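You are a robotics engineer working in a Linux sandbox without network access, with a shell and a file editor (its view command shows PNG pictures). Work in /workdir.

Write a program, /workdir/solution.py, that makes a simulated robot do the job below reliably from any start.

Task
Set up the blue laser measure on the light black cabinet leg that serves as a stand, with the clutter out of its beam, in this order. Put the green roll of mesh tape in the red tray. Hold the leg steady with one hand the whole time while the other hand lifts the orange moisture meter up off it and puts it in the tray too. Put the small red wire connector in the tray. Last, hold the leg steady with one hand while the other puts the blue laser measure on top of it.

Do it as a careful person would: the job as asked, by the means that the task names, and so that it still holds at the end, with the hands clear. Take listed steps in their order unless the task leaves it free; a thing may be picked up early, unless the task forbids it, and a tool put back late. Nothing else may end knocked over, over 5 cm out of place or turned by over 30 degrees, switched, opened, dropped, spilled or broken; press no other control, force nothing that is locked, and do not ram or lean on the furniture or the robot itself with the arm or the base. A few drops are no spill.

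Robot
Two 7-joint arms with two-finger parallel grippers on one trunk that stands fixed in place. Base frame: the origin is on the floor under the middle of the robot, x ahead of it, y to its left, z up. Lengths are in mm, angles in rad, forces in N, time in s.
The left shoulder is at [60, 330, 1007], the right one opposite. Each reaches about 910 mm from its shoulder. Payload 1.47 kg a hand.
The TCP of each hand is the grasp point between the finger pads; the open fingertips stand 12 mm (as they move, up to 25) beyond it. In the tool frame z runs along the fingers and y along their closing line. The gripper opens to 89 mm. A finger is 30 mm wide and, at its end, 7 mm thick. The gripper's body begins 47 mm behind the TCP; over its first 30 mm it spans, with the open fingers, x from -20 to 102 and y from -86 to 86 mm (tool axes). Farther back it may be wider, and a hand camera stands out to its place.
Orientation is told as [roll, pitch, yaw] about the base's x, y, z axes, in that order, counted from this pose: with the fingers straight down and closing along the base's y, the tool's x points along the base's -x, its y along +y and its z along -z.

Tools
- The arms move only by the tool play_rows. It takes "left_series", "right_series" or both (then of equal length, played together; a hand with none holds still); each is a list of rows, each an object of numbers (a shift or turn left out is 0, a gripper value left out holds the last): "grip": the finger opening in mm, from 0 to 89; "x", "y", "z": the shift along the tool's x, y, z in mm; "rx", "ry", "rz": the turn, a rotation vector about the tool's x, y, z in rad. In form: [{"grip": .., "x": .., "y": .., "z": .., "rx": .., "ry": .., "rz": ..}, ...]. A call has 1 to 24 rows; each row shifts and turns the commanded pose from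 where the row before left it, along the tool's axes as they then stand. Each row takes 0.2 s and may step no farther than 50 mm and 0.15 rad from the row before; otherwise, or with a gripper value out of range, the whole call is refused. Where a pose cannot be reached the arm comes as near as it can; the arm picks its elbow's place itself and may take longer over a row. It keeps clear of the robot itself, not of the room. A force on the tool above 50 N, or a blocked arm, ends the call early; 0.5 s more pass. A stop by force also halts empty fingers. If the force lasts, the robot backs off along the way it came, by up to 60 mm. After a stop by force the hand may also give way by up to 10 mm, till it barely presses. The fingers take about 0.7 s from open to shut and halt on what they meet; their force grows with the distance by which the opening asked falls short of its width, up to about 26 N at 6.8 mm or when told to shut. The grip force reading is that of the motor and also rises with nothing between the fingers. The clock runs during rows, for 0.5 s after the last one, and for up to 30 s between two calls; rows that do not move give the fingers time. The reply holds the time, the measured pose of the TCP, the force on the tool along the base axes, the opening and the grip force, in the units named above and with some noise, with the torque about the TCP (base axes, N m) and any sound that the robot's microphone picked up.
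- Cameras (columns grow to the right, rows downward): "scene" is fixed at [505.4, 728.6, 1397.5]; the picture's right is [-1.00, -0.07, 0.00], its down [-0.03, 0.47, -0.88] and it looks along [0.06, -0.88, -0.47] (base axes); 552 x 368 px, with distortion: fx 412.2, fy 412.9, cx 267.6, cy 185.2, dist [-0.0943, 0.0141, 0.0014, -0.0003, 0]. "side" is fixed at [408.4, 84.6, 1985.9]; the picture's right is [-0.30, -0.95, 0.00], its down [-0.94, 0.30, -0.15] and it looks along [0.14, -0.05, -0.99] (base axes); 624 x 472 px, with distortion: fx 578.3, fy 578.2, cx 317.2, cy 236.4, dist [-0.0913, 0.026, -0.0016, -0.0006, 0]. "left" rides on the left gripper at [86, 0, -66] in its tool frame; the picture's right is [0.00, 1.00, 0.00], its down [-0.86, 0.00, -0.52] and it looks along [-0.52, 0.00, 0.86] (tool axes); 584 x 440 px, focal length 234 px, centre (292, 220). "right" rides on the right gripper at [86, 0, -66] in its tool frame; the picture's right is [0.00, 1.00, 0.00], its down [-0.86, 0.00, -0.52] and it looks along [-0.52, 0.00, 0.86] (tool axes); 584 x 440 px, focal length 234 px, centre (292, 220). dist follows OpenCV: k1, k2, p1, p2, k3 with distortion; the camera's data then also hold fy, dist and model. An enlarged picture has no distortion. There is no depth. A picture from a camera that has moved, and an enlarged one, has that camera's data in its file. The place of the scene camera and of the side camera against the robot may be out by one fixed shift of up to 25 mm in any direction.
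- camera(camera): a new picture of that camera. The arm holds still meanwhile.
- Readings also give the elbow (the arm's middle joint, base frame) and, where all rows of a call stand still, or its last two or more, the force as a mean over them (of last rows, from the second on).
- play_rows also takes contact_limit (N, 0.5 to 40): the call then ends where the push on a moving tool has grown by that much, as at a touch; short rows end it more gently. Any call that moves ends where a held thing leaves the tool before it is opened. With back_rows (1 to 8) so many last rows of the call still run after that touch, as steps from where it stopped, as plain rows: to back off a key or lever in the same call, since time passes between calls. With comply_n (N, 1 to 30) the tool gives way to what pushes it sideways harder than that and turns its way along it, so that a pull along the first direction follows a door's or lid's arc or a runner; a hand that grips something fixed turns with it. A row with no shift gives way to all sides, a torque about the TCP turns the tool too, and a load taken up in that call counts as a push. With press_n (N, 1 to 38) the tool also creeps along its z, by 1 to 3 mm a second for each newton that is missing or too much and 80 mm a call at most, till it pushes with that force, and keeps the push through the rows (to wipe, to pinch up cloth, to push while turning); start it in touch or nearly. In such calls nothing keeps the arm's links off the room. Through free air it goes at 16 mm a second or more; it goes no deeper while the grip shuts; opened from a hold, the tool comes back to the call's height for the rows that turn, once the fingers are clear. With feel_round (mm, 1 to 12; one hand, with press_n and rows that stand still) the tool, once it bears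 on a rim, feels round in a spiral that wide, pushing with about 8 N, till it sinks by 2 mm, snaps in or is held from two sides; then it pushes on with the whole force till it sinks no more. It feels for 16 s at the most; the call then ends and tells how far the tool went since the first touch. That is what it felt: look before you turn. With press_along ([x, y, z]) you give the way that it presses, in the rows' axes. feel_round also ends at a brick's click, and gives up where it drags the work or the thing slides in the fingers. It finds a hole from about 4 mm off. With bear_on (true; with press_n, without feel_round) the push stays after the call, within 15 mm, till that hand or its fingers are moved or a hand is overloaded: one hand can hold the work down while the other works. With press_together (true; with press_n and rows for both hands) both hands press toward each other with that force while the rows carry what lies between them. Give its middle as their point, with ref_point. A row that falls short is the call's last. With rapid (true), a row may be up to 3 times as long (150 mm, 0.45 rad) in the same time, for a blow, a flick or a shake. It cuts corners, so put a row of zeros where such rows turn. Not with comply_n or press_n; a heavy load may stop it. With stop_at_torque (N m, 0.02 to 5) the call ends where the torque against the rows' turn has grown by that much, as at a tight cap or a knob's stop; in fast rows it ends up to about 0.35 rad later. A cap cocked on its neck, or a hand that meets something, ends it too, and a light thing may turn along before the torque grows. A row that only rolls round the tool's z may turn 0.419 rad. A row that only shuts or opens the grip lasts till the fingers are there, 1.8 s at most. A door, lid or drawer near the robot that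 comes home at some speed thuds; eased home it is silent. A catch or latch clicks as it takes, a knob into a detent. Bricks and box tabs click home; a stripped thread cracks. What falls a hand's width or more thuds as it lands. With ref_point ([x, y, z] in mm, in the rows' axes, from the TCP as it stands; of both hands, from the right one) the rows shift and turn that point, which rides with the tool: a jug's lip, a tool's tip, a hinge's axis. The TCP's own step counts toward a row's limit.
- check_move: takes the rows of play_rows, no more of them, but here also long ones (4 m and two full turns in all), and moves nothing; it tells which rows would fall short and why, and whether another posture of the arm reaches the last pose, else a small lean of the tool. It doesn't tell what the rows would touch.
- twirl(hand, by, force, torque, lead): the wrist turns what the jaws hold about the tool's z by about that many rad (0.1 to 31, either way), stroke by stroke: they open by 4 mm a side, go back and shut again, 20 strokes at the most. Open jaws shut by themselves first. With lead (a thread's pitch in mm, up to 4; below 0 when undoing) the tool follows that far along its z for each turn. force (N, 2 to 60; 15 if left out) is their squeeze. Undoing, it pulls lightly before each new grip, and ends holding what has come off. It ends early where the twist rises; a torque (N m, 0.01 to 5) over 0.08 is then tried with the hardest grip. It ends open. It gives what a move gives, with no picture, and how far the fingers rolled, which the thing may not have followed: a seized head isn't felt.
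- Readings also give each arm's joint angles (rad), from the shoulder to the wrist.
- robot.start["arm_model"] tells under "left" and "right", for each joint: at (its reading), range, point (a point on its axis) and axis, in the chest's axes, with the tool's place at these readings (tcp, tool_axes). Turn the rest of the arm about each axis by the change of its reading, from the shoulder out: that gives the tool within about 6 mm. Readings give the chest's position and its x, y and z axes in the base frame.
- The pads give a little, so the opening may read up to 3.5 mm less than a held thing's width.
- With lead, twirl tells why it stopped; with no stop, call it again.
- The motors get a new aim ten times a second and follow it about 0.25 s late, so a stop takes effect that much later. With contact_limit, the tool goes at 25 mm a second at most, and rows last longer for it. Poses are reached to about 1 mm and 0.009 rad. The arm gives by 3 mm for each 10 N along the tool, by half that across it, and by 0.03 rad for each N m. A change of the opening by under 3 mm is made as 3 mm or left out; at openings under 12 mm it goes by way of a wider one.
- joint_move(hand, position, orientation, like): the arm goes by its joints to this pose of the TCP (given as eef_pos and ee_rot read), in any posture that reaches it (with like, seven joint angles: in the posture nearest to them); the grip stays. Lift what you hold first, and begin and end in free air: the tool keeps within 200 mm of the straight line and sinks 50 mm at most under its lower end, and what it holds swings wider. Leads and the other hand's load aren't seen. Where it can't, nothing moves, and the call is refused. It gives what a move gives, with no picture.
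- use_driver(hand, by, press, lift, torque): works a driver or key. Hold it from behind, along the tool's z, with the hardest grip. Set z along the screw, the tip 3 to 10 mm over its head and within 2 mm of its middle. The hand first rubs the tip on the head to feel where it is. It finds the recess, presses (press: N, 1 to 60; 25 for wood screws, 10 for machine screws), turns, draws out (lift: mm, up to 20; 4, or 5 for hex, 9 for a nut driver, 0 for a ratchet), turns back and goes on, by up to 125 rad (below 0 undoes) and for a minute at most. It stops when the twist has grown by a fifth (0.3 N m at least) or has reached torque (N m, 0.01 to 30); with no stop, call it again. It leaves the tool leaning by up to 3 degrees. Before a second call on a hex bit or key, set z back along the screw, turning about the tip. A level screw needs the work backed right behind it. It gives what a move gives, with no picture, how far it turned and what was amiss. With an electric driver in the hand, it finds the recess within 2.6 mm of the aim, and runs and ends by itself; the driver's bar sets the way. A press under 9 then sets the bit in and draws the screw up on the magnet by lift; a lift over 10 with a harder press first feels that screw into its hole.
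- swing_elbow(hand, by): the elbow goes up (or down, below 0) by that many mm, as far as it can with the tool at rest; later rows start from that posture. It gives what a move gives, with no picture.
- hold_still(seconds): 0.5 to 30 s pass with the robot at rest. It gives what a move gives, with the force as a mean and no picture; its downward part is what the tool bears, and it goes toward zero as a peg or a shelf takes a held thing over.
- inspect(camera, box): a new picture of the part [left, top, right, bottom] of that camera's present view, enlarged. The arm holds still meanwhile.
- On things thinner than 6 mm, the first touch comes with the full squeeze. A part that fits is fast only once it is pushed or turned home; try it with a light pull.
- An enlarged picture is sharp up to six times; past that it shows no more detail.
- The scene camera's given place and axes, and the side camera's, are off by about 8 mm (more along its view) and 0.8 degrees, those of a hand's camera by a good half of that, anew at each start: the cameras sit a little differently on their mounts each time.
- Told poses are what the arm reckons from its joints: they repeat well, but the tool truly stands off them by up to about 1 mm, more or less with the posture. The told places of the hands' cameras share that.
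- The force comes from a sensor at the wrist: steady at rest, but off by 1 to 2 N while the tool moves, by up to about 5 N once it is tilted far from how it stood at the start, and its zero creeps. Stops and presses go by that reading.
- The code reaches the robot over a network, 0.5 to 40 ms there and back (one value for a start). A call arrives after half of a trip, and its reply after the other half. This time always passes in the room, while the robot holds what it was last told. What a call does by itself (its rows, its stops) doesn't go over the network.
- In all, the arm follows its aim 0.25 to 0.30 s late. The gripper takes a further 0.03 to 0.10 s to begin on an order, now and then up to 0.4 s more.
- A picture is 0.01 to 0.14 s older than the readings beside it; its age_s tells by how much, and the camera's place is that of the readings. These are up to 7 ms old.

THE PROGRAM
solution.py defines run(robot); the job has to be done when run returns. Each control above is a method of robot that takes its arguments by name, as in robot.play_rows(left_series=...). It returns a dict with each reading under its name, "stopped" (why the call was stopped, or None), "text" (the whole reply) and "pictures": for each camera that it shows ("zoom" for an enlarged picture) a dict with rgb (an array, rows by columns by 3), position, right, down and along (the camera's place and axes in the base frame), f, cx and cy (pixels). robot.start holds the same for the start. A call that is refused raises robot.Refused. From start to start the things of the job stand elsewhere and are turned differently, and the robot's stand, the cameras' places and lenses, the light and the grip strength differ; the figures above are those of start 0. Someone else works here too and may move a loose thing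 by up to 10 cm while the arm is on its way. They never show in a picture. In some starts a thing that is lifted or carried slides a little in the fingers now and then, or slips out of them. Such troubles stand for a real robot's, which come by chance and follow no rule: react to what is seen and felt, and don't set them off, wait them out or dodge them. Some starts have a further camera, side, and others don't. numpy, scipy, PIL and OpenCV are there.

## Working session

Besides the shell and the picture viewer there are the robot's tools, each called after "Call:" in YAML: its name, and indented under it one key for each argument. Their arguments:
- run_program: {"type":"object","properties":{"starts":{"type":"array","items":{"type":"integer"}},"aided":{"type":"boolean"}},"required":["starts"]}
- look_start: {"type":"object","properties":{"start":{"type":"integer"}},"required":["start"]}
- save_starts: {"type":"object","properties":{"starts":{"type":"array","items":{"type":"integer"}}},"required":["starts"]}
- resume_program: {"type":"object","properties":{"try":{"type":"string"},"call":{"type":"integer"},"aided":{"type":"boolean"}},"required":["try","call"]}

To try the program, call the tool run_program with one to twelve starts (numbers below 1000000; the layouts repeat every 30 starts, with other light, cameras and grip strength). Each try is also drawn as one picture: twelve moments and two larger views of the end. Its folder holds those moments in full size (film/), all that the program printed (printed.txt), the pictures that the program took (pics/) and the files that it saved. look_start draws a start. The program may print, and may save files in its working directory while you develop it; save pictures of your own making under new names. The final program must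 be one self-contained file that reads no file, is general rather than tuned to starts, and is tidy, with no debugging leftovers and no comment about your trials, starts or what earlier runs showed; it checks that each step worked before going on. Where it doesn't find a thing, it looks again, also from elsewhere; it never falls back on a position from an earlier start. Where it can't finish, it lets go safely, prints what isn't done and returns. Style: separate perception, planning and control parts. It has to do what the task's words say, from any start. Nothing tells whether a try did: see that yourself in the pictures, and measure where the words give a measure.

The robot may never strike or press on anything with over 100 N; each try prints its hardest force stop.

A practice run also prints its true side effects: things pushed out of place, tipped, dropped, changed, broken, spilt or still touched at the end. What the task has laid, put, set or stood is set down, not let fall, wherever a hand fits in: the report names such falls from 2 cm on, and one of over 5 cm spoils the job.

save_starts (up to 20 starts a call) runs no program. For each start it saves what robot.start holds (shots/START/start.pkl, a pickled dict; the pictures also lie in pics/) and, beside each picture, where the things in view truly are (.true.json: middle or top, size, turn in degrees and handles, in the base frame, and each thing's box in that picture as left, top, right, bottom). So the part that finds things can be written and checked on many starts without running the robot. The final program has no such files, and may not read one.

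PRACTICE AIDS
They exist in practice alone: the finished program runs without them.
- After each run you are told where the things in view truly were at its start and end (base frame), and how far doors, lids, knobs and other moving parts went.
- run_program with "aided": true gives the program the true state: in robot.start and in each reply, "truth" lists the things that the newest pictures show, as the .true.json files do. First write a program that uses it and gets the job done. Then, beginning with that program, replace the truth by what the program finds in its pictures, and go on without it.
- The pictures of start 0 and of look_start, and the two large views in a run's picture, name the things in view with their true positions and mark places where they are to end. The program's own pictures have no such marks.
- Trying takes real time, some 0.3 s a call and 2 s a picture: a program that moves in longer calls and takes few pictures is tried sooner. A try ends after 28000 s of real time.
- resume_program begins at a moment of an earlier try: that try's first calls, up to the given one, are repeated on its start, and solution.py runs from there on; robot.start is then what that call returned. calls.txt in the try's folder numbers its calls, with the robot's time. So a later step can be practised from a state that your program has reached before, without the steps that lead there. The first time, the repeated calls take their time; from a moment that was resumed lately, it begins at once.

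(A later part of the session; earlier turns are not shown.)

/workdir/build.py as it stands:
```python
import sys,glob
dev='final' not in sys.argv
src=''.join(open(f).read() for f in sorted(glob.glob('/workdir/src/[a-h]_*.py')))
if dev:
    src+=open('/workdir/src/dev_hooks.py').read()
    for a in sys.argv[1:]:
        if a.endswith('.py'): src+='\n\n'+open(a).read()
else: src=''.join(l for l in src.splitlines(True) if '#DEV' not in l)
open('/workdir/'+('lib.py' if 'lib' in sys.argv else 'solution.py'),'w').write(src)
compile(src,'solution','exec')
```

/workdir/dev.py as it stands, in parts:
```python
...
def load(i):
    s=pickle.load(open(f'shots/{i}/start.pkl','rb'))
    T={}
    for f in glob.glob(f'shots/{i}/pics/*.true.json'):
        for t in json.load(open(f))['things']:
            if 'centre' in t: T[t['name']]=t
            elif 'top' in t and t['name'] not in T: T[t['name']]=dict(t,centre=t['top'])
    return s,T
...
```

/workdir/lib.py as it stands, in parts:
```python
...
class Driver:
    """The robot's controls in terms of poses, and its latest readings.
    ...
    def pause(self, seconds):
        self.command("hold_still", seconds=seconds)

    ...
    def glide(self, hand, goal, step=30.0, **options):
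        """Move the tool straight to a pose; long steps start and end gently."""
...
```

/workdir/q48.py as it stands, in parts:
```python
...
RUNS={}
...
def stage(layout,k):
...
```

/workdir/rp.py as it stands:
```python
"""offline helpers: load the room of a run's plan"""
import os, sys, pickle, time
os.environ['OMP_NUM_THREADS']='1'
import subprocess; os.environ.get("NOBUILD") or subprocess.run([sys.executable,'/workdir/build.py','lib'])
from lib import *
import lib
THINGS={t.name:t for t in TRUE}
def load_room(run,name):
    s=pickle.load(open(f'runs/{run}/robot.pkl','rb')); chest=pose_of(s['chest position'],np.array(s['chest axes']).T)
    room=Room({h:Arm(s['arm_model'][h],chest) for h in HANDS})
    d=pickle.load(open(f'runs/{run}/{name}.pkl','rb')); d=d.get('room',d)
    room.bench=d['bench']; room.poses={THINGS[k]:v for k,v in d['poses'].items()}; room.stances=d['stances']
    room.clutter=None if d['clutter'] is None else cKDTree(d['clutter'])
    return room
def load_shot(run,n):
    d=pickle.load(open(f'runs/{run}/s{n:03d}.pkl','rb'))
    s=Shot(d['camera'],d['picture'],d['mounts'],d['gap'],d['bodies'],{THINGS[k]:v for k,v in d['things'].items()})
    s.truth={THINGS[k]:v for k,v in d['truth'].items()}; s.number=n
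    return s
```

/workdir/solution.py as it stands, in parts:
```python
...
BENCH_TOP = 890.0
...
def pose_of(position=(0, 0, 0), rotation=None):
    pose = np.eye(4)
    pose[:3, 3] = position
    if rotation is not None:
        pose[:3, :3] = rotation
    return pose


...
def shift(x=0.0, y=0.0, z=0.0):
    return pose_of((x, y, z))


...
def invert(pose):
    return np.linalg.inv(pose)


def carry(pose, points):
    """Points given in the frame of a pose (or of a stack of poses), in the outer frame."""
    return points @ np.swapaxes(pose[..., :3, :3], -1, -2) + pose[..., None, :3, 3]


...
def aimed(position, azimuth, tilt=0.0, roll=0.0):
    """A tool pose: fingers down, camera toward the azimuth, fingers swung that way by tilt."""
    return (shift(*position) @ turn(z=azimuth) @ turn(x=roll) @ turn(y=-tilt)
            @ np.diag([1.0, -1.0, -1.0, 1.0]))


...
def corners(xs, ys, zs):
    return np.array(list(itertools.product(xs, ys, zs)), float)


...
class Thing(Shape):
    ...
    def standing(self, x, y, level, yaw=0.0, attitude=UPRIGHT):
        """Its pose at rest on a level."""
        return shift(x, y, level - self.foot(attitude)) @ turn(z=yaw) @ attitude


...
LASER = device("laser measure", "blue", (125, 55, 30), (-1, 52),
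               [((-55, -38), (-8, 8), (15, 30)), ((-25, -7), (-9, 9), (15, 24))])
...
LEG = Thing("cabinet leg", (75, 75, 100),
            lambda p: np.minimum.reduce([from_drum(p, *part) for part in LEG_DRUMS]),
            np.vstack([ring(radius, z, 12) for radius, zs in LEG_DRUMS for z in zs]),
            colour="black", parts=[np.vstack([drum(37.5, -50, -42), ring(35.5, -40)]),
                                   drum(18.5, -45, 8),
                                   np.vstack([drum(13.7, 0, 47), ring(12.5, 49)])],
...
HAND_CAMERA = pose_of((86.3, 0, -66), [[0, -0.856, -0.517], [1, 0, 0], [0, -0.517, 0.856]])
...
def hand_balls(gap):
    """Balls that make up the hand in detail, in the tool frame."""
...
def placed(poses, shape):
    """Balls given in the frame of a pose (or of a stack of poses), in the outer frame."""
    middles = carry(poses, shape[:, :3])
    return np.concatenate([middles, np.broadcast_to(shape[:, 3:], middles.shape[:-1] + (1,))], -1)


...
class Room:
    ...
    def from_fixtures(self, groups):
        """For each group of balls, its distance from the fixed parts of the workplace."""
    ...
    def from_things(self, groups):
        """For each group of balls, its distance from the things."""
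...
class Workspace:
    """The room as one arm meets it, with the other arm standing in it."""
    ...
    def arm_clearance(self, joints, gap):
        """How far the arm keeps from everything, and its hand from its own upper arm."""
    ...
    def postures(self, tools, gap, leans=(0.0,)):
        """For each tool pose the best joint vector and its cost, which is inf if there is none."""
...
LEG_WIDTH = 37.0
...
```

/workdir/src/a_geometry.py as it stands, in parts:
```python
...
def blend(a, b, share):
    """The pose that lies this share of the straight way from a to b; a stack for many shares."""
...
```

View /workdir/runs/052_start259/film.png

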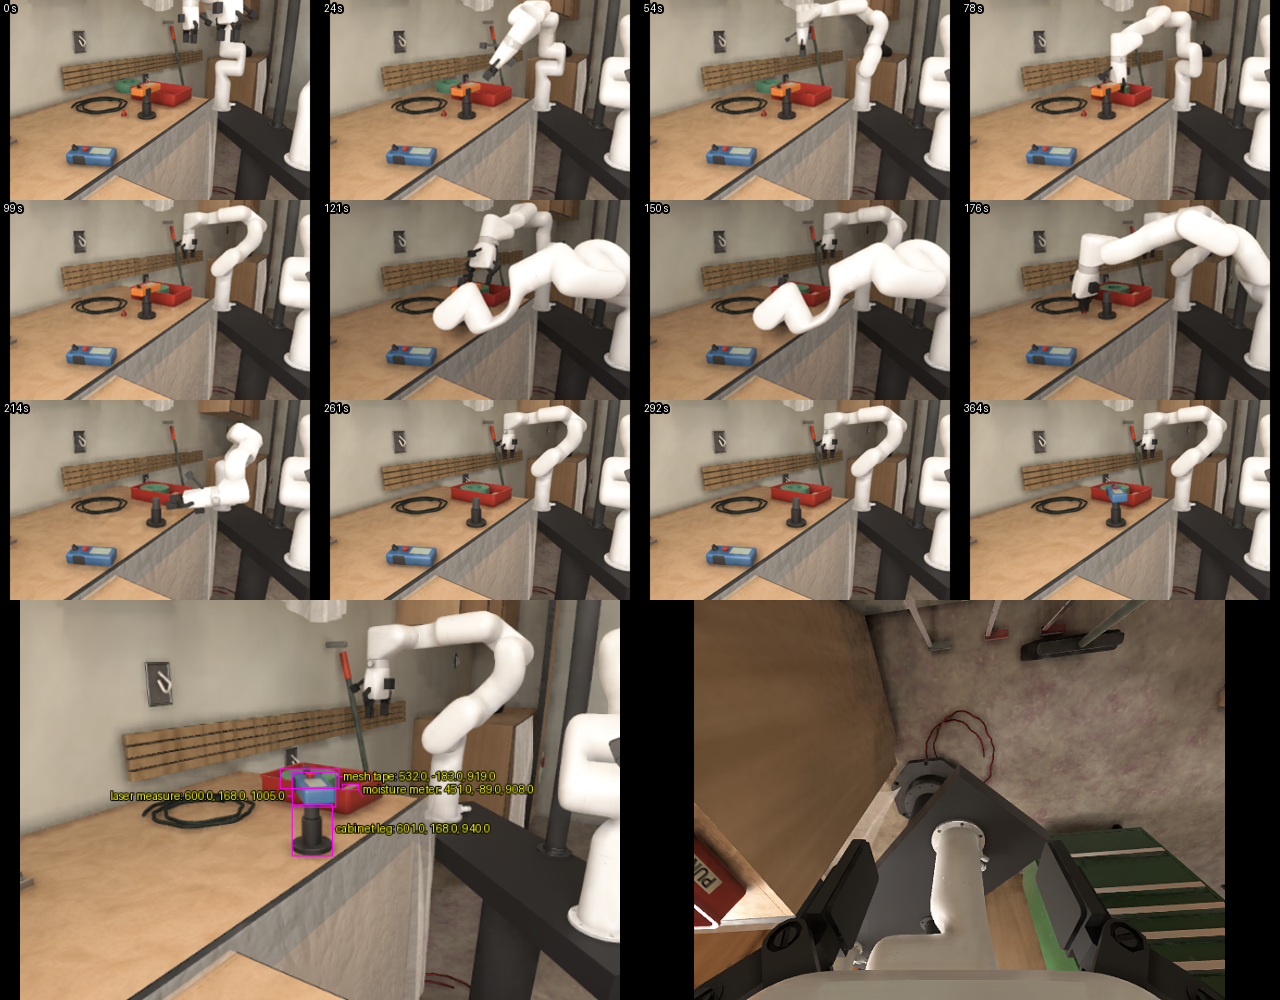

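```bash
cd /workdir && python - <<'E'
import cv2, numpy as np, json, glob
def im(run,n):
    f=glob.glob(f'runs/052_start{run}/pics/{n:03d}_*.png')[0]; i=cv2.resize(cv2.imread(f),(480,360))
    cv2.putText(i,f'{run} {f.split("/")[-1]}',(5,18),0,0.6,(0,255,255),2); return i
rows=[[im(259,n) for n in (169,172,187,189)],[im(259,n) for n in (207,209,211,227)],[im(257,166),im(257,170),im(267,170),im(267,173)]]
cv2.imwrite('/tmp/v.png',np.vstack([np.hstack(r) for r in rows]))
for n in (167,169,172,184,187,189,204,207,209,211):
    d=json.load(open(f'runs/052_start259/pics/{n:03d}_right.json')); print(n,{k:d[k] for k in ('position','right','down','along')})
E
grep -n "^def plan_holds" -A38 src/d_plan.py; grep -n "Fixed parts of the workplace" -A22 src/a_geometry.py
```

```text
167 {'position': [454.8, 148.5, 1128.8], 'right': [0.141, -0.99, -0.0019], 'down': [-0.6617, -0.0927, -0.7439], 'along': [0.7363, 0.1061, -0.6682]}
169 {'position': [452.9, 147.0, 1054.3], 'right': [0.1399, -0.9901, -0.004], 'down': [-0.6692, -0.0916, -0.7374], 'along': [0.7298, 0.1058, -0.6754]}
172 {'position': [497.8, 153.4, 1045.2], 'right': [0.1375, -0.9905, -0.0006], 'down': [-0.6633, -0.0916, -0.7428], 'along': [0.7357, 0.1026, -0.6695]}
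184 {'position': [452.9, 189.1, 1129.0], 'right': [-0.1395, -0.9902, -0.0008], 'down': [-0.664, 0.0941, -0.7418], 'along': [0.7346, -0.103, -0.6706]}
187 {'position': [452.5, 189.3, 1054.2], 'right': [-0.1394, -0.9903, -0.0004], 'down': [-0.6643, 0.0938, -0.7416], 'along': [0.7344, -0.1031, -0.6708]}
189 {'position': [497.1, 183.3, 1045.1], 'right': [-0.1397, -0.9902, 0.0002], 'down': [-0.6647, 0.0936, -0.7413], 'along': [0.7339, -0.1037, -0.6713]}
204 {'position': [450.9, 167.7, 1129.2], 'right': [-0.0003, -1.0, -0.0049], 'down': [-0.6727, 0.0038, -0.7399], 'along': [0.7399, 0.003, -0.6727]}
207 {'position': [451.1, 168.3, 1053.7], 'right': [-0.0008, -1.0, 0.0048], 'down': [-0.6735, -0.003, -0.7391], 'along': [0.7392, -0.0038, -0.6735]}
209 {'position': [495.5, 168.5, 1045.6], 'right': [-0.0024, -1.0, -0.002], 'down': [-0.6731, 0.003, -0.7395], 'along': [0.7395, -0.0003, -0.6731]}
211 {'position': [539.8, 167.2, 1038.8], 'right': [0.003, -1.0, -0.0025], 'down': [-0.6728, -0.0002, -0.7399], 'along': [0.7399, 0.0039, -0.6728]}
468:def plan_holds(space):
469-    """Grasps of the leg's column from the side, near the fingertips; a few for each azimuth."""
470-    x, y, _ = space.room.poses[LEG][:3, 3]
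471-    azimuths, slopes, heights = corners(np.radians(np.arange(0, 360, 8)),
472-                                        np.radians([11, 15, 19, 22, 25, 28, 32]),
473-                                        (30, 36, 42, 48)).T
474-    tools = np.array([aimed((x, y, BENCH_TOP + height), azimuth, np.pi / 2 - slope) @ shift(z=-13)
475-                      for azimuth, slope, height in zip(azimuths, slopes, heights)])
476-    index = np.flatnonzero(space.arm.in_range(tools))
477-    if not len(index):
478-        return []
479-    clearance = np.minimum(space.hand_clearance(tools[index], LEG_OPENING),
480-                           space.hand_clearance(tools[index], LEG_WIDTH + 16))
481-    index, clearance = index[clearance > 3], clearance[clearance > 3]
482-    joints, strain = space.postures(tools[index], LEG_WIDTH, leans=(0.0, -0.6, 0.6, -1.2, 1.2))
483-    costs = strain + tight(clearance, 8) + 4 * slopes[index] ** 2 + (heights[index] - 30) / 80
484-    holds = by_cost(SimpleNamespace(hand=space.hand, tool=tools[k], joints=joints[n],
485-                                    width=LEG_WIDTH, opening=LEG_OPENING, kind=azimuths[k],
486-                                    cost=costs[n] + space.room.mishaps[space.hand, azimuths[k]])
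487-                    for n, k in enumerate(index) if np.isfinite(costs[n]))
488-    return thinned(holds, lambda hold: hold.kind, 3)
489-
490-
491-def thinned(options, key, count):
492-    """The first few options for each value of a key."""
493-    seen = Counter()
494-    return [option for option in options
495-            if seen.update([key(option)]) or seen[key(option)] <= count]
496-
497-
498-# ---- Places to set things down: stacks of poses, and their costs ---------------------
499-
500-def spun(poses, costs, degrees):
501-    """Each pose turned all round about its own upright."""
502-    turned = [pose_of(pose[:3, 3], (turn(z=yaw) @ pose)[:3, :3])
503-              for pose in poses for yaw in np.radians(np.arange(0, 360, degrees))]
504-    return np.array(turned).reshape(-1, 4, 4), np.repeat(costs, 360 // degrees)
505-
506-
268:# Fixed parts of the workplace, as boxes in the frame of the bench's free front corner.
269-FIXTURES = {
270-    "bench": ((-2500, 0), (0, 620), (-900, 0)),
271-    "bench's edging": ((-2500, 6), (-6, 20), (-60, 0)),
272-    "side counter": ((-2500, -690), (-700, 0), (-900, 0)),
273-    "robot's stand": ((-2500, 2500), (-2500, 2500), (-900, -130)),
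274-    "wall": ((-2500, 2500), (615, 900), (-900, 1500)),
275-    "wall rail": ((-2500, 2500), (584, 620), (52, 180)),
276-    "tools by the wall": ((30, 2500), (545, 620), (-900, 1500)),
277-    "wall cabinet": ((-2500, -190), (225, 620), (530, 1500)),
278-    "dust sheet": ((-2500, 25), (190, 240), (455, 1500)),
279-    "dust sheet's hem": ((-400, 10), (200, 230), (440, 1500)),
280-    "dust sheet's low point": ((-400, -50), (200, 230), (421, 1500)),
281-}
282-
283-# How things can rest. A device may lie on a side, or tilted on its keys; the laser also stands.
284-LYING = [UPRIGHT, turn(x=np.pi / 2), turn(x=-np.pi / 2), turn(y=0.135) @ turn(x=np.pi)]
285-ON_END = [turn(y=-np.pi / 2), turn(y=np.pi / 2)]
286-ATTITUDES = {TRAY: [UPRIGHT], LEG: [UPRIGHT], TAPE: [UPRIGHT], METER: LYING,
287-             LASER: LYING + ON_END, CONNECTOR: [UPRIGHT, ON_END[1]]}
288-
289-
290-def resting_attitude(thing, pose):
```

View /tmp/v.png

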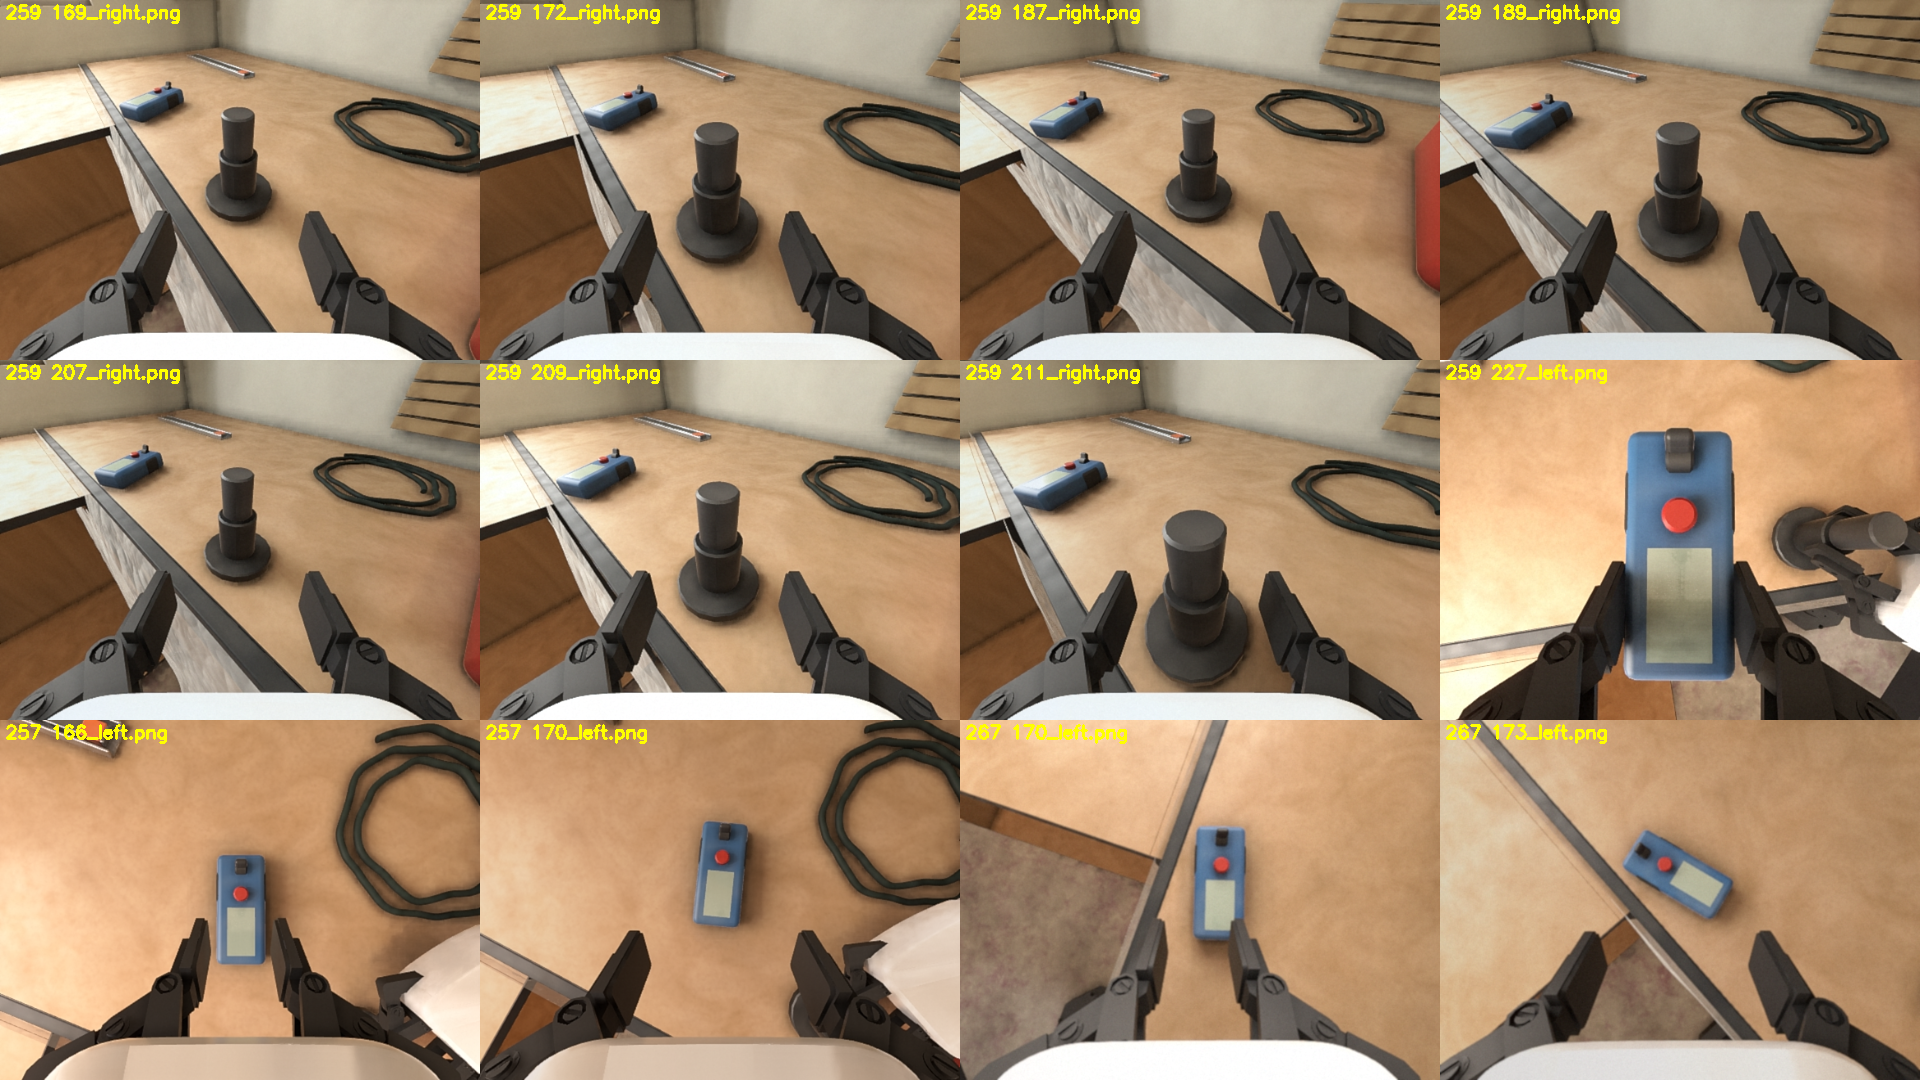

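```bash
cd /workdir && sed -n 1,75p src/c_arm.py; grep -n "def hand_clearance" -B2 -A22 src/d_plan.py; grep -n "def from_fixtures" -A14 src/d_plan.py;  grep -n "def hand_balls\|def hand_points\|HAND_CAMERA =" -A26 src/a_geometry.py | head -70
```

```text
# ======================================================================================
# Planning
# ======================================================================================

class Arm:
    """Kinematics of one arm; every method works on stacks of joint vectors."""

    LEAST_ELBOW_BEND = 0.66
    LONGEST_STRETCH = 648.0

    def __init__(self, model, chest):
        self.at = np.array(model["at"])
        self.low, self.high = np.array(model["range"]).T + [[0.12], [-0.12]]
        self.low[3] = self.LEAST_ELBOW_BEND
        self.points = carry(chest, np.array(model["point"]))
        self.axes = np.array(model["axis"]) @ chest[:3, :3].T
        self.axes /= length(self.axes)[:, None]
        self.cross = np.cross(np.eye(3), self.axes[:, None])
        axes = Rotation.from_matrix(np.array(model["tool_axes"]).T).as_matrix()
        self.tool_at = chest @ pose_of(model["tcp"], axes)
        self.shoulder = self.points[1]
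        self.limbs, self.carriers = self.model_limbs()

    def model_limbs(self):
        """Balls round the limbs at the model's readings, and the link that carries each.

        The upper arm bows toward the other arm, and the forearm's end away from it.
        """
        mirror = np.sign(self.axes[0, 2])
        upper, forearm = unit(self.points[2] - self.shoulder), self.axes[4]
        forearm = forearm * np.sign(forearm @ (self.points[4] - self.points[3]))
        limbs = [
            (1, self.shoulder, upper, 1, [(0, 105, 56), (70, 115, 50), (130, 105, 52),
                                          (140, 30, 52), (200, 0, 54)]),
            (2, self.points[2], upper, 3, [(-15, 10, 60)]),
            (2, self.points[3], upper, 3, [(0, 35, 54), (0, -45, 54)]),
            (3, self.points[4], forearm, 3, [(-310, -45, 48), (-295, 0, 52), (-250, 0, 50)]),
            (4, self.points[4], forearm, 5, [(-205, 0, 48), (-160, -25, 46), (-110, -62, 38),
                                             (-55, -78, 36), (0, 22, 54), (0, -60, 52),
                                             (0, 0, 54)])]
        rows = [(*(origin + along * way + mirror * aside * self.axes[joint]), radius, link)
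                for link, origin, way, joint, members in limbs for along, aside, radius in members]
        return np.array(rows)[:, :4], np.array(rows)[:, 4].astype(int)

    def links(self, joints):
        """How each link has moved from the model's readings: (n, 7, 4, 4)."""
        angles = (joints - self.at)[..., None, None]
        spins = (np.eye(3) + np.sin(angles) * self.cross
                 + (1 - np.cos(angles)) * (self.cross @ self.cross))
        moves = np.zeros(joints.shape + (4, 4))
        moves[..., :3, :3], moves[..., 3, 3] = spins, 1
        moves[..., :3, 3] = self.points - np.einsum("njab,jb->nja", spins, self.points)
        for joint in range(1, 7):
            moves[:, joint] = moves[:, joint - 1] @ moves[:, joint]
        return moves

    @staticmethod
    def moved(moves, points):
        """Each point taken along by its own link."""
        return np.einsum("njab,jb->nja", moves[..., :3, :3], points) + moves[..., :3, 3]

    def tool(self, joints):
        tools = self.links(np.atleast_2d(joints))[:, 6] @ self.tool_at
        return tools if joints.ndim == 2 else tools[0]

    def solve(self, targets, joints, rounds=25):
        """Joint vectors near the given ones that reach the targets, and which of them do."""
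        joints = np.array(joints, float)
        for remaining in range(rounds, -1, -1):
            moves = self.links(joints)
            tools = moves[:, 6] @ self.tool_at
            spin = Rotation.from_matrix(targets[:, :3, :3] @ tools[:, :3, :3].transpose(0, 2, 1))
            error = np.c_[(targets - tools)[:, :3, 3] / 400, spin.as_rotvec()]
153-        return self.from_all(placed(poses, balls(thing.skin)))
154-
155:    def hand_clearance(self, tools, gap):
156-        """How far the hand keeps from everything; the detailed model is used only where needed."""
157-        least = self.from_all(placed(tools, hand_bulk(round(gap))))
158-        doubtful = np.flatnonzero(least < 16)
159-        for stride in (11, 1) if len(doubtful) > 30 else (1,):
160-            if len(doubtful):
161-                detail = hand_balls(round(gap))[::stride]
162-                least[doubtful] = self.from_all(placed(tools[doubtful], detail))
163-                doubtful = doubtful[least[doubtful] > -1]
164-        return least
165-
166-    def arm_clearance(self, joints, gap):
167-        """How far the arm keeps from everything, and its hand from its own upper arm."""
168-        limbs = self.arm.balls(joints)
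169-        hand = placed(self.arm.tool(joints), hand_bulk(round(gap)))
170-        tip = np.concatenate([limbs[:, -2:], hand], axis=1)
171-        spans = length(tip[:, :, None, :3] - limbs[:, None, :5, :3])
172-        upper = (spans - tip[:, :, None, 3] - limbs[:, None, :5, 3]).min(axis=(1, 2))
173-        return np.minimum.reduce([self.from_all(limbs) - 4, upper - 10,
174-                                  from_balls(tip, self.arm.column()).min(axis=1) - 10])
175-
176-    def clearance(self, joints, gap):
177-        return np.minimum(self.hand_clearance(self.arm.tool(joints), gap),
57:    def from_fixtures(self, groups):
58-        """For each group of balls, its distance from the fixed parts of the workplace."""
59-        local = np.concatenate([carry(invert(self.bench), groups[..., :3]), groups[..., 3:]], -1)
60-        low, high = bounds(local)
61-        least = np.full(len(groups), AMPLE)
62-        for box in np.array(list(FIXTURES.values()), float):
63-            box[2, 0] -= self.headroom
64-            near = np.all((low < box[:, 1] + AMPLE) & (high > box[:, 0] - AMPLE), axis=1)
65-            if near.any():
66-                distances = (from_box(local[near], *box) - local[near, :, 3]).min(axis=1)
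67-                least[near] = np.minimum(least[near], distances)
68-        return least
69-
70-    def from_things(self, groups):
71-        """For each group of balls, its distance from the things."""
296:HAND_CAMERA = pose_of((86.3, 0, -66), [[0, -0.856, -0.517], [1, 0, 0], [0, -0.517, 0.856]])
297-
298-
299-def fingertip(gap):
300-    """How far the fingertips stand beyond the TCP; they swing forward as the jaws close."""
301-    return np.sqrt(55.0 ** 2 - (gap / 2 - 9) ** 2) - 30
302-
303-
304-def fingers(gap):
305-    """The two fingers as a camera sees them, in the tool frame."""
306-    tip, parts, covers = fingertip(gap) - 2.5, [], []
307-    for side in (-1, 1):
308-        def across(near, far):
309-            return side * (gap / 2 + near), side * (gap / 2 + far)
310-        parts += [corners((-15.1, 15.1), across(2, 7.1), (tip - 41, tip)),
311-                  corners((-14.5, 14.5), across(-0.1, 3), (tip - 40, tip + 0.5))]
312-        covers += [corners((-11, 11), across(3, 15), (tip - 45, tip - 8)),
313-                   corners((-18, 18), across(-1, 22), (tip - 75, tip - 36))]
314-    return Shape("grey", parts, covers + [corners((0, 22), (-44, 44), (-49, -47))])
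315-
316-
317-def linkage(gap):
318-    """The knuckle of one finger and the bend of its link, in the tool frame."""
319-    return (np.array([0, gap / 2 + 9, fingertip(gap) - 48]),
320-            np.array([0, np.interp(gap, (0, 38, 60, 89), (45, 63, 71, 81)),
321-                      np.interp(gap, (0, 38, 60, 89), (-45, -53, -61, -74))]))
322-
--
325:def hand_balls(gap):
326-    """Balls that make up the hand in detail, in the tool frame."""
327-    tip, inner = fingertip(gap), gap / 2
328-    knuckle, bend = linkage(gap)
329-    side = np.vstack([
330-        balls(edges((-15, 15), (inner, inner + 7), (tip - 41, tip), 11)),
331-        balls(corners((-9, 9), (inner + 13,), tip - np.arange(9, 46, 9))),
332-        balls(corners((-15, 0, 15), (inner + 17,), (tip - 47,))),
333-        balls(knuckle + corners((-7, 7), (0,), (0,)), 9),
334-        balls(np.linspace(knuckle, bend, 5)[1:], 8),
335-        balls(np.linspace(bend, (0, 45, -90), 3)[1:], 10)])
336-    palm = np.vstack([
337-        balls(corners((-21, 4, 30), np.linspace(-50, 50, 7), (-48,)), 2),
338-        balls(corners((4,), (-28, 0, 28), (-73,)), 27),
339-        balls(corners((0,), (-17, 17), (-110,)), 38),
340-        balls(corners((-57, -33), (-17, 0, 17), (-122, -83)), 2),
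341-        balls([(x, y, z) for x, z in ((76, -79), (98, -67), (110, -89), (88, -101))
342-               for y in (-16, 0, 16)], 4),
343-        balls([(93, 0, -84), (68, 0, -104), (45, 0, -119)], 17),
344-        balls(corners((0,), (0,), (-150, -185, -220, -253)), 46)])
345-    return np.vstack([side, side * [1, -1, 1, 1], palm])
346-
347-
348-@functools.lru_cache(maxsize=None)
349-def hand_bulk(gap):
350-    """A few large balls that enclose the hand, in the tool frame."""
351-    knuckle, bend = linkage(gap)
```

```bash
cd /workdir && cat > q50.py <<'E'
from q48 import *
room,first=stage(19,3)
room.poses[LEG]=LEG.standing(601,168,BENCH_TOP)
room.poses.pop(LASER,None)
for az in (-16,-8,0,8,16):
  for slope,h in ((11,48),(11,42),(15,48)):
    tool=aimed((601,168,BENCH_TOP+h),np.radians(az),np.pi/2-np.radians(slope))@shift(z=-13)
    B=hand_balls(78); P=placed(tool[None],B)[0]
    d=room.from_fixtures(P[:,None]); k=d.argmin()
    sp=Workspace(room,'right'); j,_=sp.postures(tool[None],LEG_WIDTH,leans=(0.0,-0.6,0.6,-1.2,1.2))
    print(az,slope,h,(tool@HAND_CAMERA)[:3,3].round(1),'fix %.1f'%d[k],B[k],'things %.1f'%room.from_things(P[:,None]).min(),'arm %.1f'%sp.arm_clearance(j,78)[0])
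E
python q50.py; cmp solution.py final_v5.py && echo same
```

```text
-16 11 48 [ 542.3  184.8 1037.8] fix 9.1 [-57.  17. -83.   2.] things 20.5 arm 21.0
-16 11 42 [ 542.3  184.8 1031.8] fix 3.9 [-57.  17. -83.   2.] things 16.8 arm 21.0
-16 15 48 [ 549.1  182.9 1041.8] fix 16.8 [-57.  17. -83.   2.] things 20.5 arm 21.0
-8 11 48 [ 540.5  176.5 1037.8] fix 8.4 [-57.  17. -83.   2.] things 20.5 arm 21.0
-8 11 42 [ 540.5  176.5 1031.8] fix 2.4 [-57.  17. -83.   2.] things 16.8 arm 21.0
-8 15 48 [ 547.6  175.5 1041.8] fix 15.8 [-57.  17. -83.   2.] things 20.5 arm 21.0
0 11 48 [ 539.9  168.  1037.8] fix 8.4 [-57.   0. -83.   2.] things 20.5 arm 21.0
0 11 42 [ 539.9  168.  1031.8] fix 2.4 [-57.   0. -83.   2.] things 16.8 arm 21.0
0 15 48 [ 547.   168.  1041.8] fix 15.8 [-57.   0. -83.   2.] things 20.5 arm 21.0
8 11 48 [ 540.5  159.5 1037.8] fix 8.4 [-57. -17. -83.   2.] things 20.5 arm 21.0
8 11 42 [ 540.5  159.5 1031.8] fix 2.4 [-57. -17. -83.   2.] things 16.8 arm 21.0
8 15 48 [ 547.6  160.5 1041.8] fix 15.8 [-57. -17. -83.   2.] things 20.5 arm 21.0
16 11 48 [ 542.3  151.2 1037.8] fix 8.4 [-57. -17. -83.   2.] things 20.5 arm 21.0
16 11 42 [ 542.3  151.2 1031.8] fix 2.4 [-57. -17. -83.   2.] things 16.8 arm 21.0
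16 15 48 [ 549.1  153.1 1041.8] fix 15.8 [-57. -17. -83.   2.] things 20.5 arm 21.0
same
```

```bash
cd /workdir && cat > x_resume.py <<'E'

def run(robot):
    d = Driver(robot); h = 'right'
    def show(what):
        d.pause(0.6)
        t = d.tool(h); F = np.array(d.readings[h + '_wrist_force']); T = np.array(d.readings[h + '_ft_torque'])
        print(what, t[:3, 3].round(1), 'z', t[:3, 2].round(3), 'F', F, 'T', T.round(3), 'tool F', (F @ t[:3, :3]).round(1), 'T', (T @ t[:3, :3]).round(3), 'elbow', d.readings[h + '_elbow'])
    show('start')
    goal = aimed((601, 168, BENCH_TOP + 48), np.radians(8), np.pi / 2 - np.radians(11)) @ shift(z=-13)
    start = d.tool(h)
    for share in (0.4, 0.6, 0.7, 0.8, 0.9, 1.0):
        print(d.glide(h, blend(start, goal, share), step=4, contact_limit=5)); show(share)
    for k in range(1, 7):
        s = d.glide(h, shift(z=-2 * k) @ goal, step=1, contact_limit=5); show('down %d' % (2 * k))
        if s: break
    robot.camera(camera='scene'); robot.camera(camera='side')
    d.glide(h, shift(z=30) @ start)
E
python build.py x_resume.py
```

```text
(no output)
```

Call:
resume_program:
  try: "052_start259"
  call: 145

```text
start 259: the program ran to its end; ended at 268 s after 18 calls; force stops 0; side effects: none; picture: runs/053_start259/film.png
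truly, at the start (base frame, mm): mesh tape middle [648.0, -368.0, 915.0], turned 110.0 degrees; punch list tray top [506.0, -146.0, 894.0], turned -47.0 degrees; cabinet leg middle [621.0, 86.0, 940.0], turned -135.0 degrees; moisture meter middle [616.0, 81.0, 1004.0], turned -135.0 degrees; wire connector middle [711.0, 60.0, 903.0], turned -158.0 degrees; laser measure middle [820.0, 376.0, 905.0], turned 161.0 degrees; punch list tray middle [506.0, -146.0, 920.0], turned -47.0 degrees; moisture meter power switch middle [656.0, 122.0, 1025.0], turned to -0.0 degrees (shut 0.0, open 50.0)
truly, at the end (base frame, mm): mesh tape middle [532.0, -183.0, 919.0], turned 106.0 degrees; punch list tray top [506.0, -146.0, 894.0], turned -47.0 degrees; cabinet leg middle [600.0, 169.0, 940.0], turned -135.0 degrees; moisture meter middle [451.0, -89.0, 908.0], turned -130.0 degrees; wire connector middle [537.0, -187.0, 907.0], turned -126.0 degrees; laser measure middle [820.0, 376.0, 905.0], turned 161.0 degrees; moisture meter power switch middle [487.0, -44.0, 929.0], turned to -0.0 degrees (shut 0.0, open 50.0); punch list tray middle [506.0, -146.0, 920.0], turned -47.0 degrees; laser measure measure key middle [836.0, 371.0, 924.0], slid to -0.0 (shut 0.0, open 4.0); laser measure power switch middle [866.0, 361.0, 927.0], turned to 0.0 degrees (shut 0.0, open 50.0); green cord middle [811.0, -112.0, 894.0]
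truly, parts that move: moisture meter power switch turns from 0 (shut) to 50 (open) degrees: -0 at the start, -0 to -0 on the way, -0 at the end; laser measure measure key slides from 0 (shut) to 4 (open) mm: -0 at the start, -0 to -0 on the way, -0 at the end; laser measure power switch turns from 0 (shut) to 50 (open) degrees: 0 at the start, 0 to 0 on the way, 0 at the end
start [546.1 160.8 949.4] z [ 1.   0.1 -0.2] F [-0.2  0.  -0.1] T [ 0.  0. -0.] tool F [-0.1 -0.  -0.2] T [-0. -0.  0.] elbow [213.0, -107.0, 1131.0]
None
0.4 [563.  163.2 945.3] z [ 1.   0.1 -0.2] F [-0.3  0.   0. ] T [-0.  0. -0.] tool F [-0.1 -0.  -0.3] T [-0. -0. -0.] elbow [217.1, -104.3, 1120.0]
None
0.6 [571.5 163.7 943.4] z [ 1.   0.1 -0.2] F [-0.3  0.   0.2] T [-0.   0.1 -0. ] tool F [ 0.1 -0.  -0.3] T [-0.  -0.1  0. ] elbow [219.9, -104.0, 1117.1]
None
0.7 [575.9 164.3 943.3] z [ 1.   0.1 -0.2] F [-0.4 -0.1  0.2] T [-0.  0. -0.] tool F [ 0.1  0.  -0.4] T [-0. -0. -0.] elbow [220.2, -102.9, 1112.9]
None
0.8 [579.6 165.3 943. ] z [ 1.   0.1 -0.2] F [-0.4  0.3  0.9] T [ 0.   0.1 -0.1] tool F [ 0.8 -0.4 -0.5] T [-0.1 -0.1  0. ] elbow [221.9, -103.0, 1112.2]
stopped in row 2 (right hand): the force on the tool changed by as much as was asked; the commanded pose now lies on the row's line, as far along as the tool got
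0.9 [582.  165.4 942. ] z [ 1.   0.1 -0.2] F [ 1.5 -0.6  2.6] T [-0.   0.2  0. ] tool F [2.8 0.8 0.9] T [ 0.  -0.2  0. ] elbow [221.9, -103.0, 1109.8]
stopped in row 2 (right hand): the force on the tool changed by as much as was asked; the commanded pose now lies on the row's line, as far along as the tool got
1.0 [582.6 166.  941.9] z [ 1.   0.1 -0.2] F [ 1.3 -1.   2.1] T [-0.   0.2  0.1] tool F [2.3 1.2 0.7] T [ 0.  -0.2 -0. ] elbow [222.0, -101.8, 1110.1]
down 2 [583.8 165.8 941.7] z [ 1.   0.1 -0.2] F [-0.1 -0.6  2.9] T [-0.   0.3  0. ] tool F [ 2.8  0.6 -0.8] T [ 0.  -0.3  0. ] elbow [222.0, -103.2, 1110.0]
```

```bash
cd /workdir && cp final_v5.py solution.py && cat > q51.py <<'E'
from q48 import *
import json
benches={l:load_room(r,'p01').bench for l,r in RUNS.items()}
rows=[]
for r in sorted(glob.glob('runs/0[3-5]*_start*')):
    l=int(r.split('start')[1])%30
    if l not in benches: continue
    best=None
    for f in glob.glob(r+'/pics/*_left.json')+glob.glob(r+'/pics/*_right.json'):
        d=json.load(open(f)); cam=pose_of(d['position'],np.array([d['right'],d['down'],d['along']]).T); tool=cam@invert(HAND_CAMERA)
        P=carry(invert(benches[l])@tool,corners((-57,),(-17,0,17),(-83,-100,-122)))
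        over=(P[:,1]>0)&(P[:,0]<0)
        if over.any():
            h=P[over,2].min()
            if best is None or h<best[0]: best=(h,r[5:],f.split('/')[-1],P[over][P[over,2].argmin()].round(0),round(np.degrees(np.arcsin(-tool[2,2]))),round(tool[2,3],1))
    if best: rows.append(best)
rows.sort(key=lambda x:x[0])
for x in rows[:45]: print('%.1f'%x[0],*x[1:])
print(len(rows))
E
NOBUILD=1 python q51.py; grep -l "hand was stopped" runs/0[3-5]*/printed.txt; cmp solution.py final_v5.py && echo same
```

```text
runs/035_start132/printed.txt
runs/043_start201/printed.txt
runs/052_start259/printed.txt
same/workdir/q51.py:15: RuntimeWarning: invalid value encountered in arcsin
  if best is None or h<best[0]: best=(h,r[5:],f.split('/')[-1],P[over][P[over,2].argmin()].round(0),round(np.degrees(np.arcsin(-tool[2,2]))),round(tool[2,3],1))
Traceback (most recent call last):
  File "/workdir/q51.py", line 15, in <module>
    if best is None or h<best[0]: best=(h,r[5:],f.split('/')[-1],P[over][P[over,2].argmin()].round(0),round(np.degrees(np.arcsin(-tool[2,2]))),round(tool[2,3],1))
                                                                                                      ~~~~~^^^^^^^^^^^^^^^^^^^^^^^^^^^^^^^^^^^
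ValueError: cannot convert float NaN to integer
```

```bash
cd /workdir && sed -i 's/np.arcsin(-tool\[2,2\])/np.arcsin(np.clip(-tool[2,2],-1,1))/' q51.py && NOBUILD=1 python q51.py; grep -h "hand was stopped" runs/035_start132/printed.txt runs/043_start201/printed.txt | cut -c1-200
```

```text
5.2 038_start170 071_left.json [-466.  115.    5.] 11 936.1
5.9 051_start246 072_left.json [-444.   75.    6.] 11 936.4
7.5 044_start216 153_right.json [-340.   39.    8.] 11 938.3
8.3 044_start211 169_right.json [-311.  226.    8.] 10 939.6
8.5 032_start110 187_right.json [-332.   37.    8.] 11 939.4
8.6 041_start181 189_right.json [-326.   64.    9.] 11 939.5
8.6 051_start253 173_right.json [-249.  262.    9.] 11 938.0
8.7 037_start159 155_right.json [-315.  251.    9.] 11 938.8
8.7 041_start182 154_right.json [-320.   63.    9.] 11 939.5
8.9 052_start257 152_right.json [-310.  219.    9.] 11 939.3
9.0 037_start160 175_right.json [-364.   41.    9.] 11 939.2
9.1 050_start229 155_right.json [-360.   17.    9.] 11 939.2
9.1 046_start222 161_right.json [-353.   58.    9.] 11 939.0
9.1 032_start115 089_left.json [-485.  227.    9.] 11 939.8
9.1 031_start74 161_right.json [-349.   62.    9.] 11 939.9
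9.1 042_start193 153_right.json [-335.  246.    9.] 11 939.3
9.2 035_start133 146_right.json [-304.  236.    9.] 11 939.6
9.2 046_start224 168_right.json [-321.   81.    9.] 11 939.6
9.3 051_start243 178_right.json [-316.   68.    9.] 11 939.5
9.3 033_start121 067_right.json [-313.  222.    9.] 11 940.0
9.3 038_start167 152_right.json [-344.  234.    9.] 11 939.5
9.3 038_start163 153_right.json [-335.  245.    9.] 11 940.1
9.4 050_start235 198_left.json [-479.  212.    9.] 11 939.9
9.4 052_start254 170_right.json [-347.   59.    9.] 11 939.6
9.4 044_start217 197_right.json [-292.  137.    9.] 11 939.5
9.4 035_start134 167_right.json [-350.   59.    9.] 11 939.8
9.4 037_start153 168_right.json [-316.   67.    9.] 11 939.4
9.5 042_start186 069_left.json [-448.   72.    9.] 10 940.6
9.5 043_start196 090_left.json [-499.  161.    9.] 11 940.0
9.5 041_start183 167_right.json [-345.   51.    9.] 11 940.0
9.5 037_start152 150_right.json [-344.   54.   10.] 11 939.7
9.5 043_start199 169_right.json [-357.   42.   10.] 11 939.7
9.5 035_start132 176_right.json [-331.  294.   10.] 11 939.5
9.6 043_start201 156_right.json [-343.  225.   10.] 11 939.9
9.6 037_start156 071_left.json [-464.  102.   10.] 11 940.4
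9.6 042_start189 148_right.json [-283.  241.   10.] 11 939.4
9.6 051_start249 152_right.json [-314.  246.   10.] 11 939.7
9.6 051_start251 147_right.json [-331.  290.   10.] 11 939.7
9.6 031_start104 180_right.json [-349.   60.   10.] 11 940.0
9.6 036_start139 151_right.json [-356.   42.   10.] 11 939.8
9.7 030_start91 162_right.json [-343.  241.   10.] 11 939.5
9.7 031_start88 067_left.json [-465.  177.   10.] 11 940.3
9.7 038_start169 188_right.json [-356.   42.   10.] 11 939.7
9.8 046_start220 070_left.json [-462.   93.   10.] 11 939.5
9.8 042_start194 167_right.json [-348.   61.   10.] 11 940.0
183
Trying again to put the mesh tape in the red tray: the left hand was stopped: it fell short
Trying again to put the laser measure on the cabinet leg: the left hand was stopped: it fell short
```

```bash
cd /workdir && cmp solution.py runs/052_start286/solution.py && cmp solution.py runs/050_start229/solution.py && echo "same file as in the last 36 tries"; python -m py_compile solution.py && echo compiles; grep -n -i -E "DEV\b|pickle|open\(|truth|trial|earlier run" solution.py; grep -n "^import\|^from" solution.py; cat runs/05[0-2]_start*/printed.txt | cut -c1-110 | sort | uniq -c
```

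```text
same file as in the last 36 tries
compiles
6:import contextlib
7:import copy
8:import functools
9:import itertools
10:import re
11:from collections import Counter
12:from types import SimpleNamespace
14:import cv2
15:import numpy as np
16:from scipy.sparse.csgraph import dijkstra
17:from scipy.spatial import cKDTree
18:from scipy.spatial.distance import cdist
19:from scipy.spatial.transform import Rotation
     36 All four steps are done.
      2 Trying again to put the laser measure on the cabinet leg: the cabinet leg is not where it was
      6 Trying again to put the laser measure on the cabinet leg: the laser measure is not where it was
      3 Trying again to put the laser measure on the cabinet leg: the laser measure slipped out of the fingers
      2 Trying again to put the laser measure on the cabinet leg: the right hand was stopped: stopped in row 6 (right 
      1 Trying again to put the mesh tape in the red tray: the mesh tape is not where it was
```

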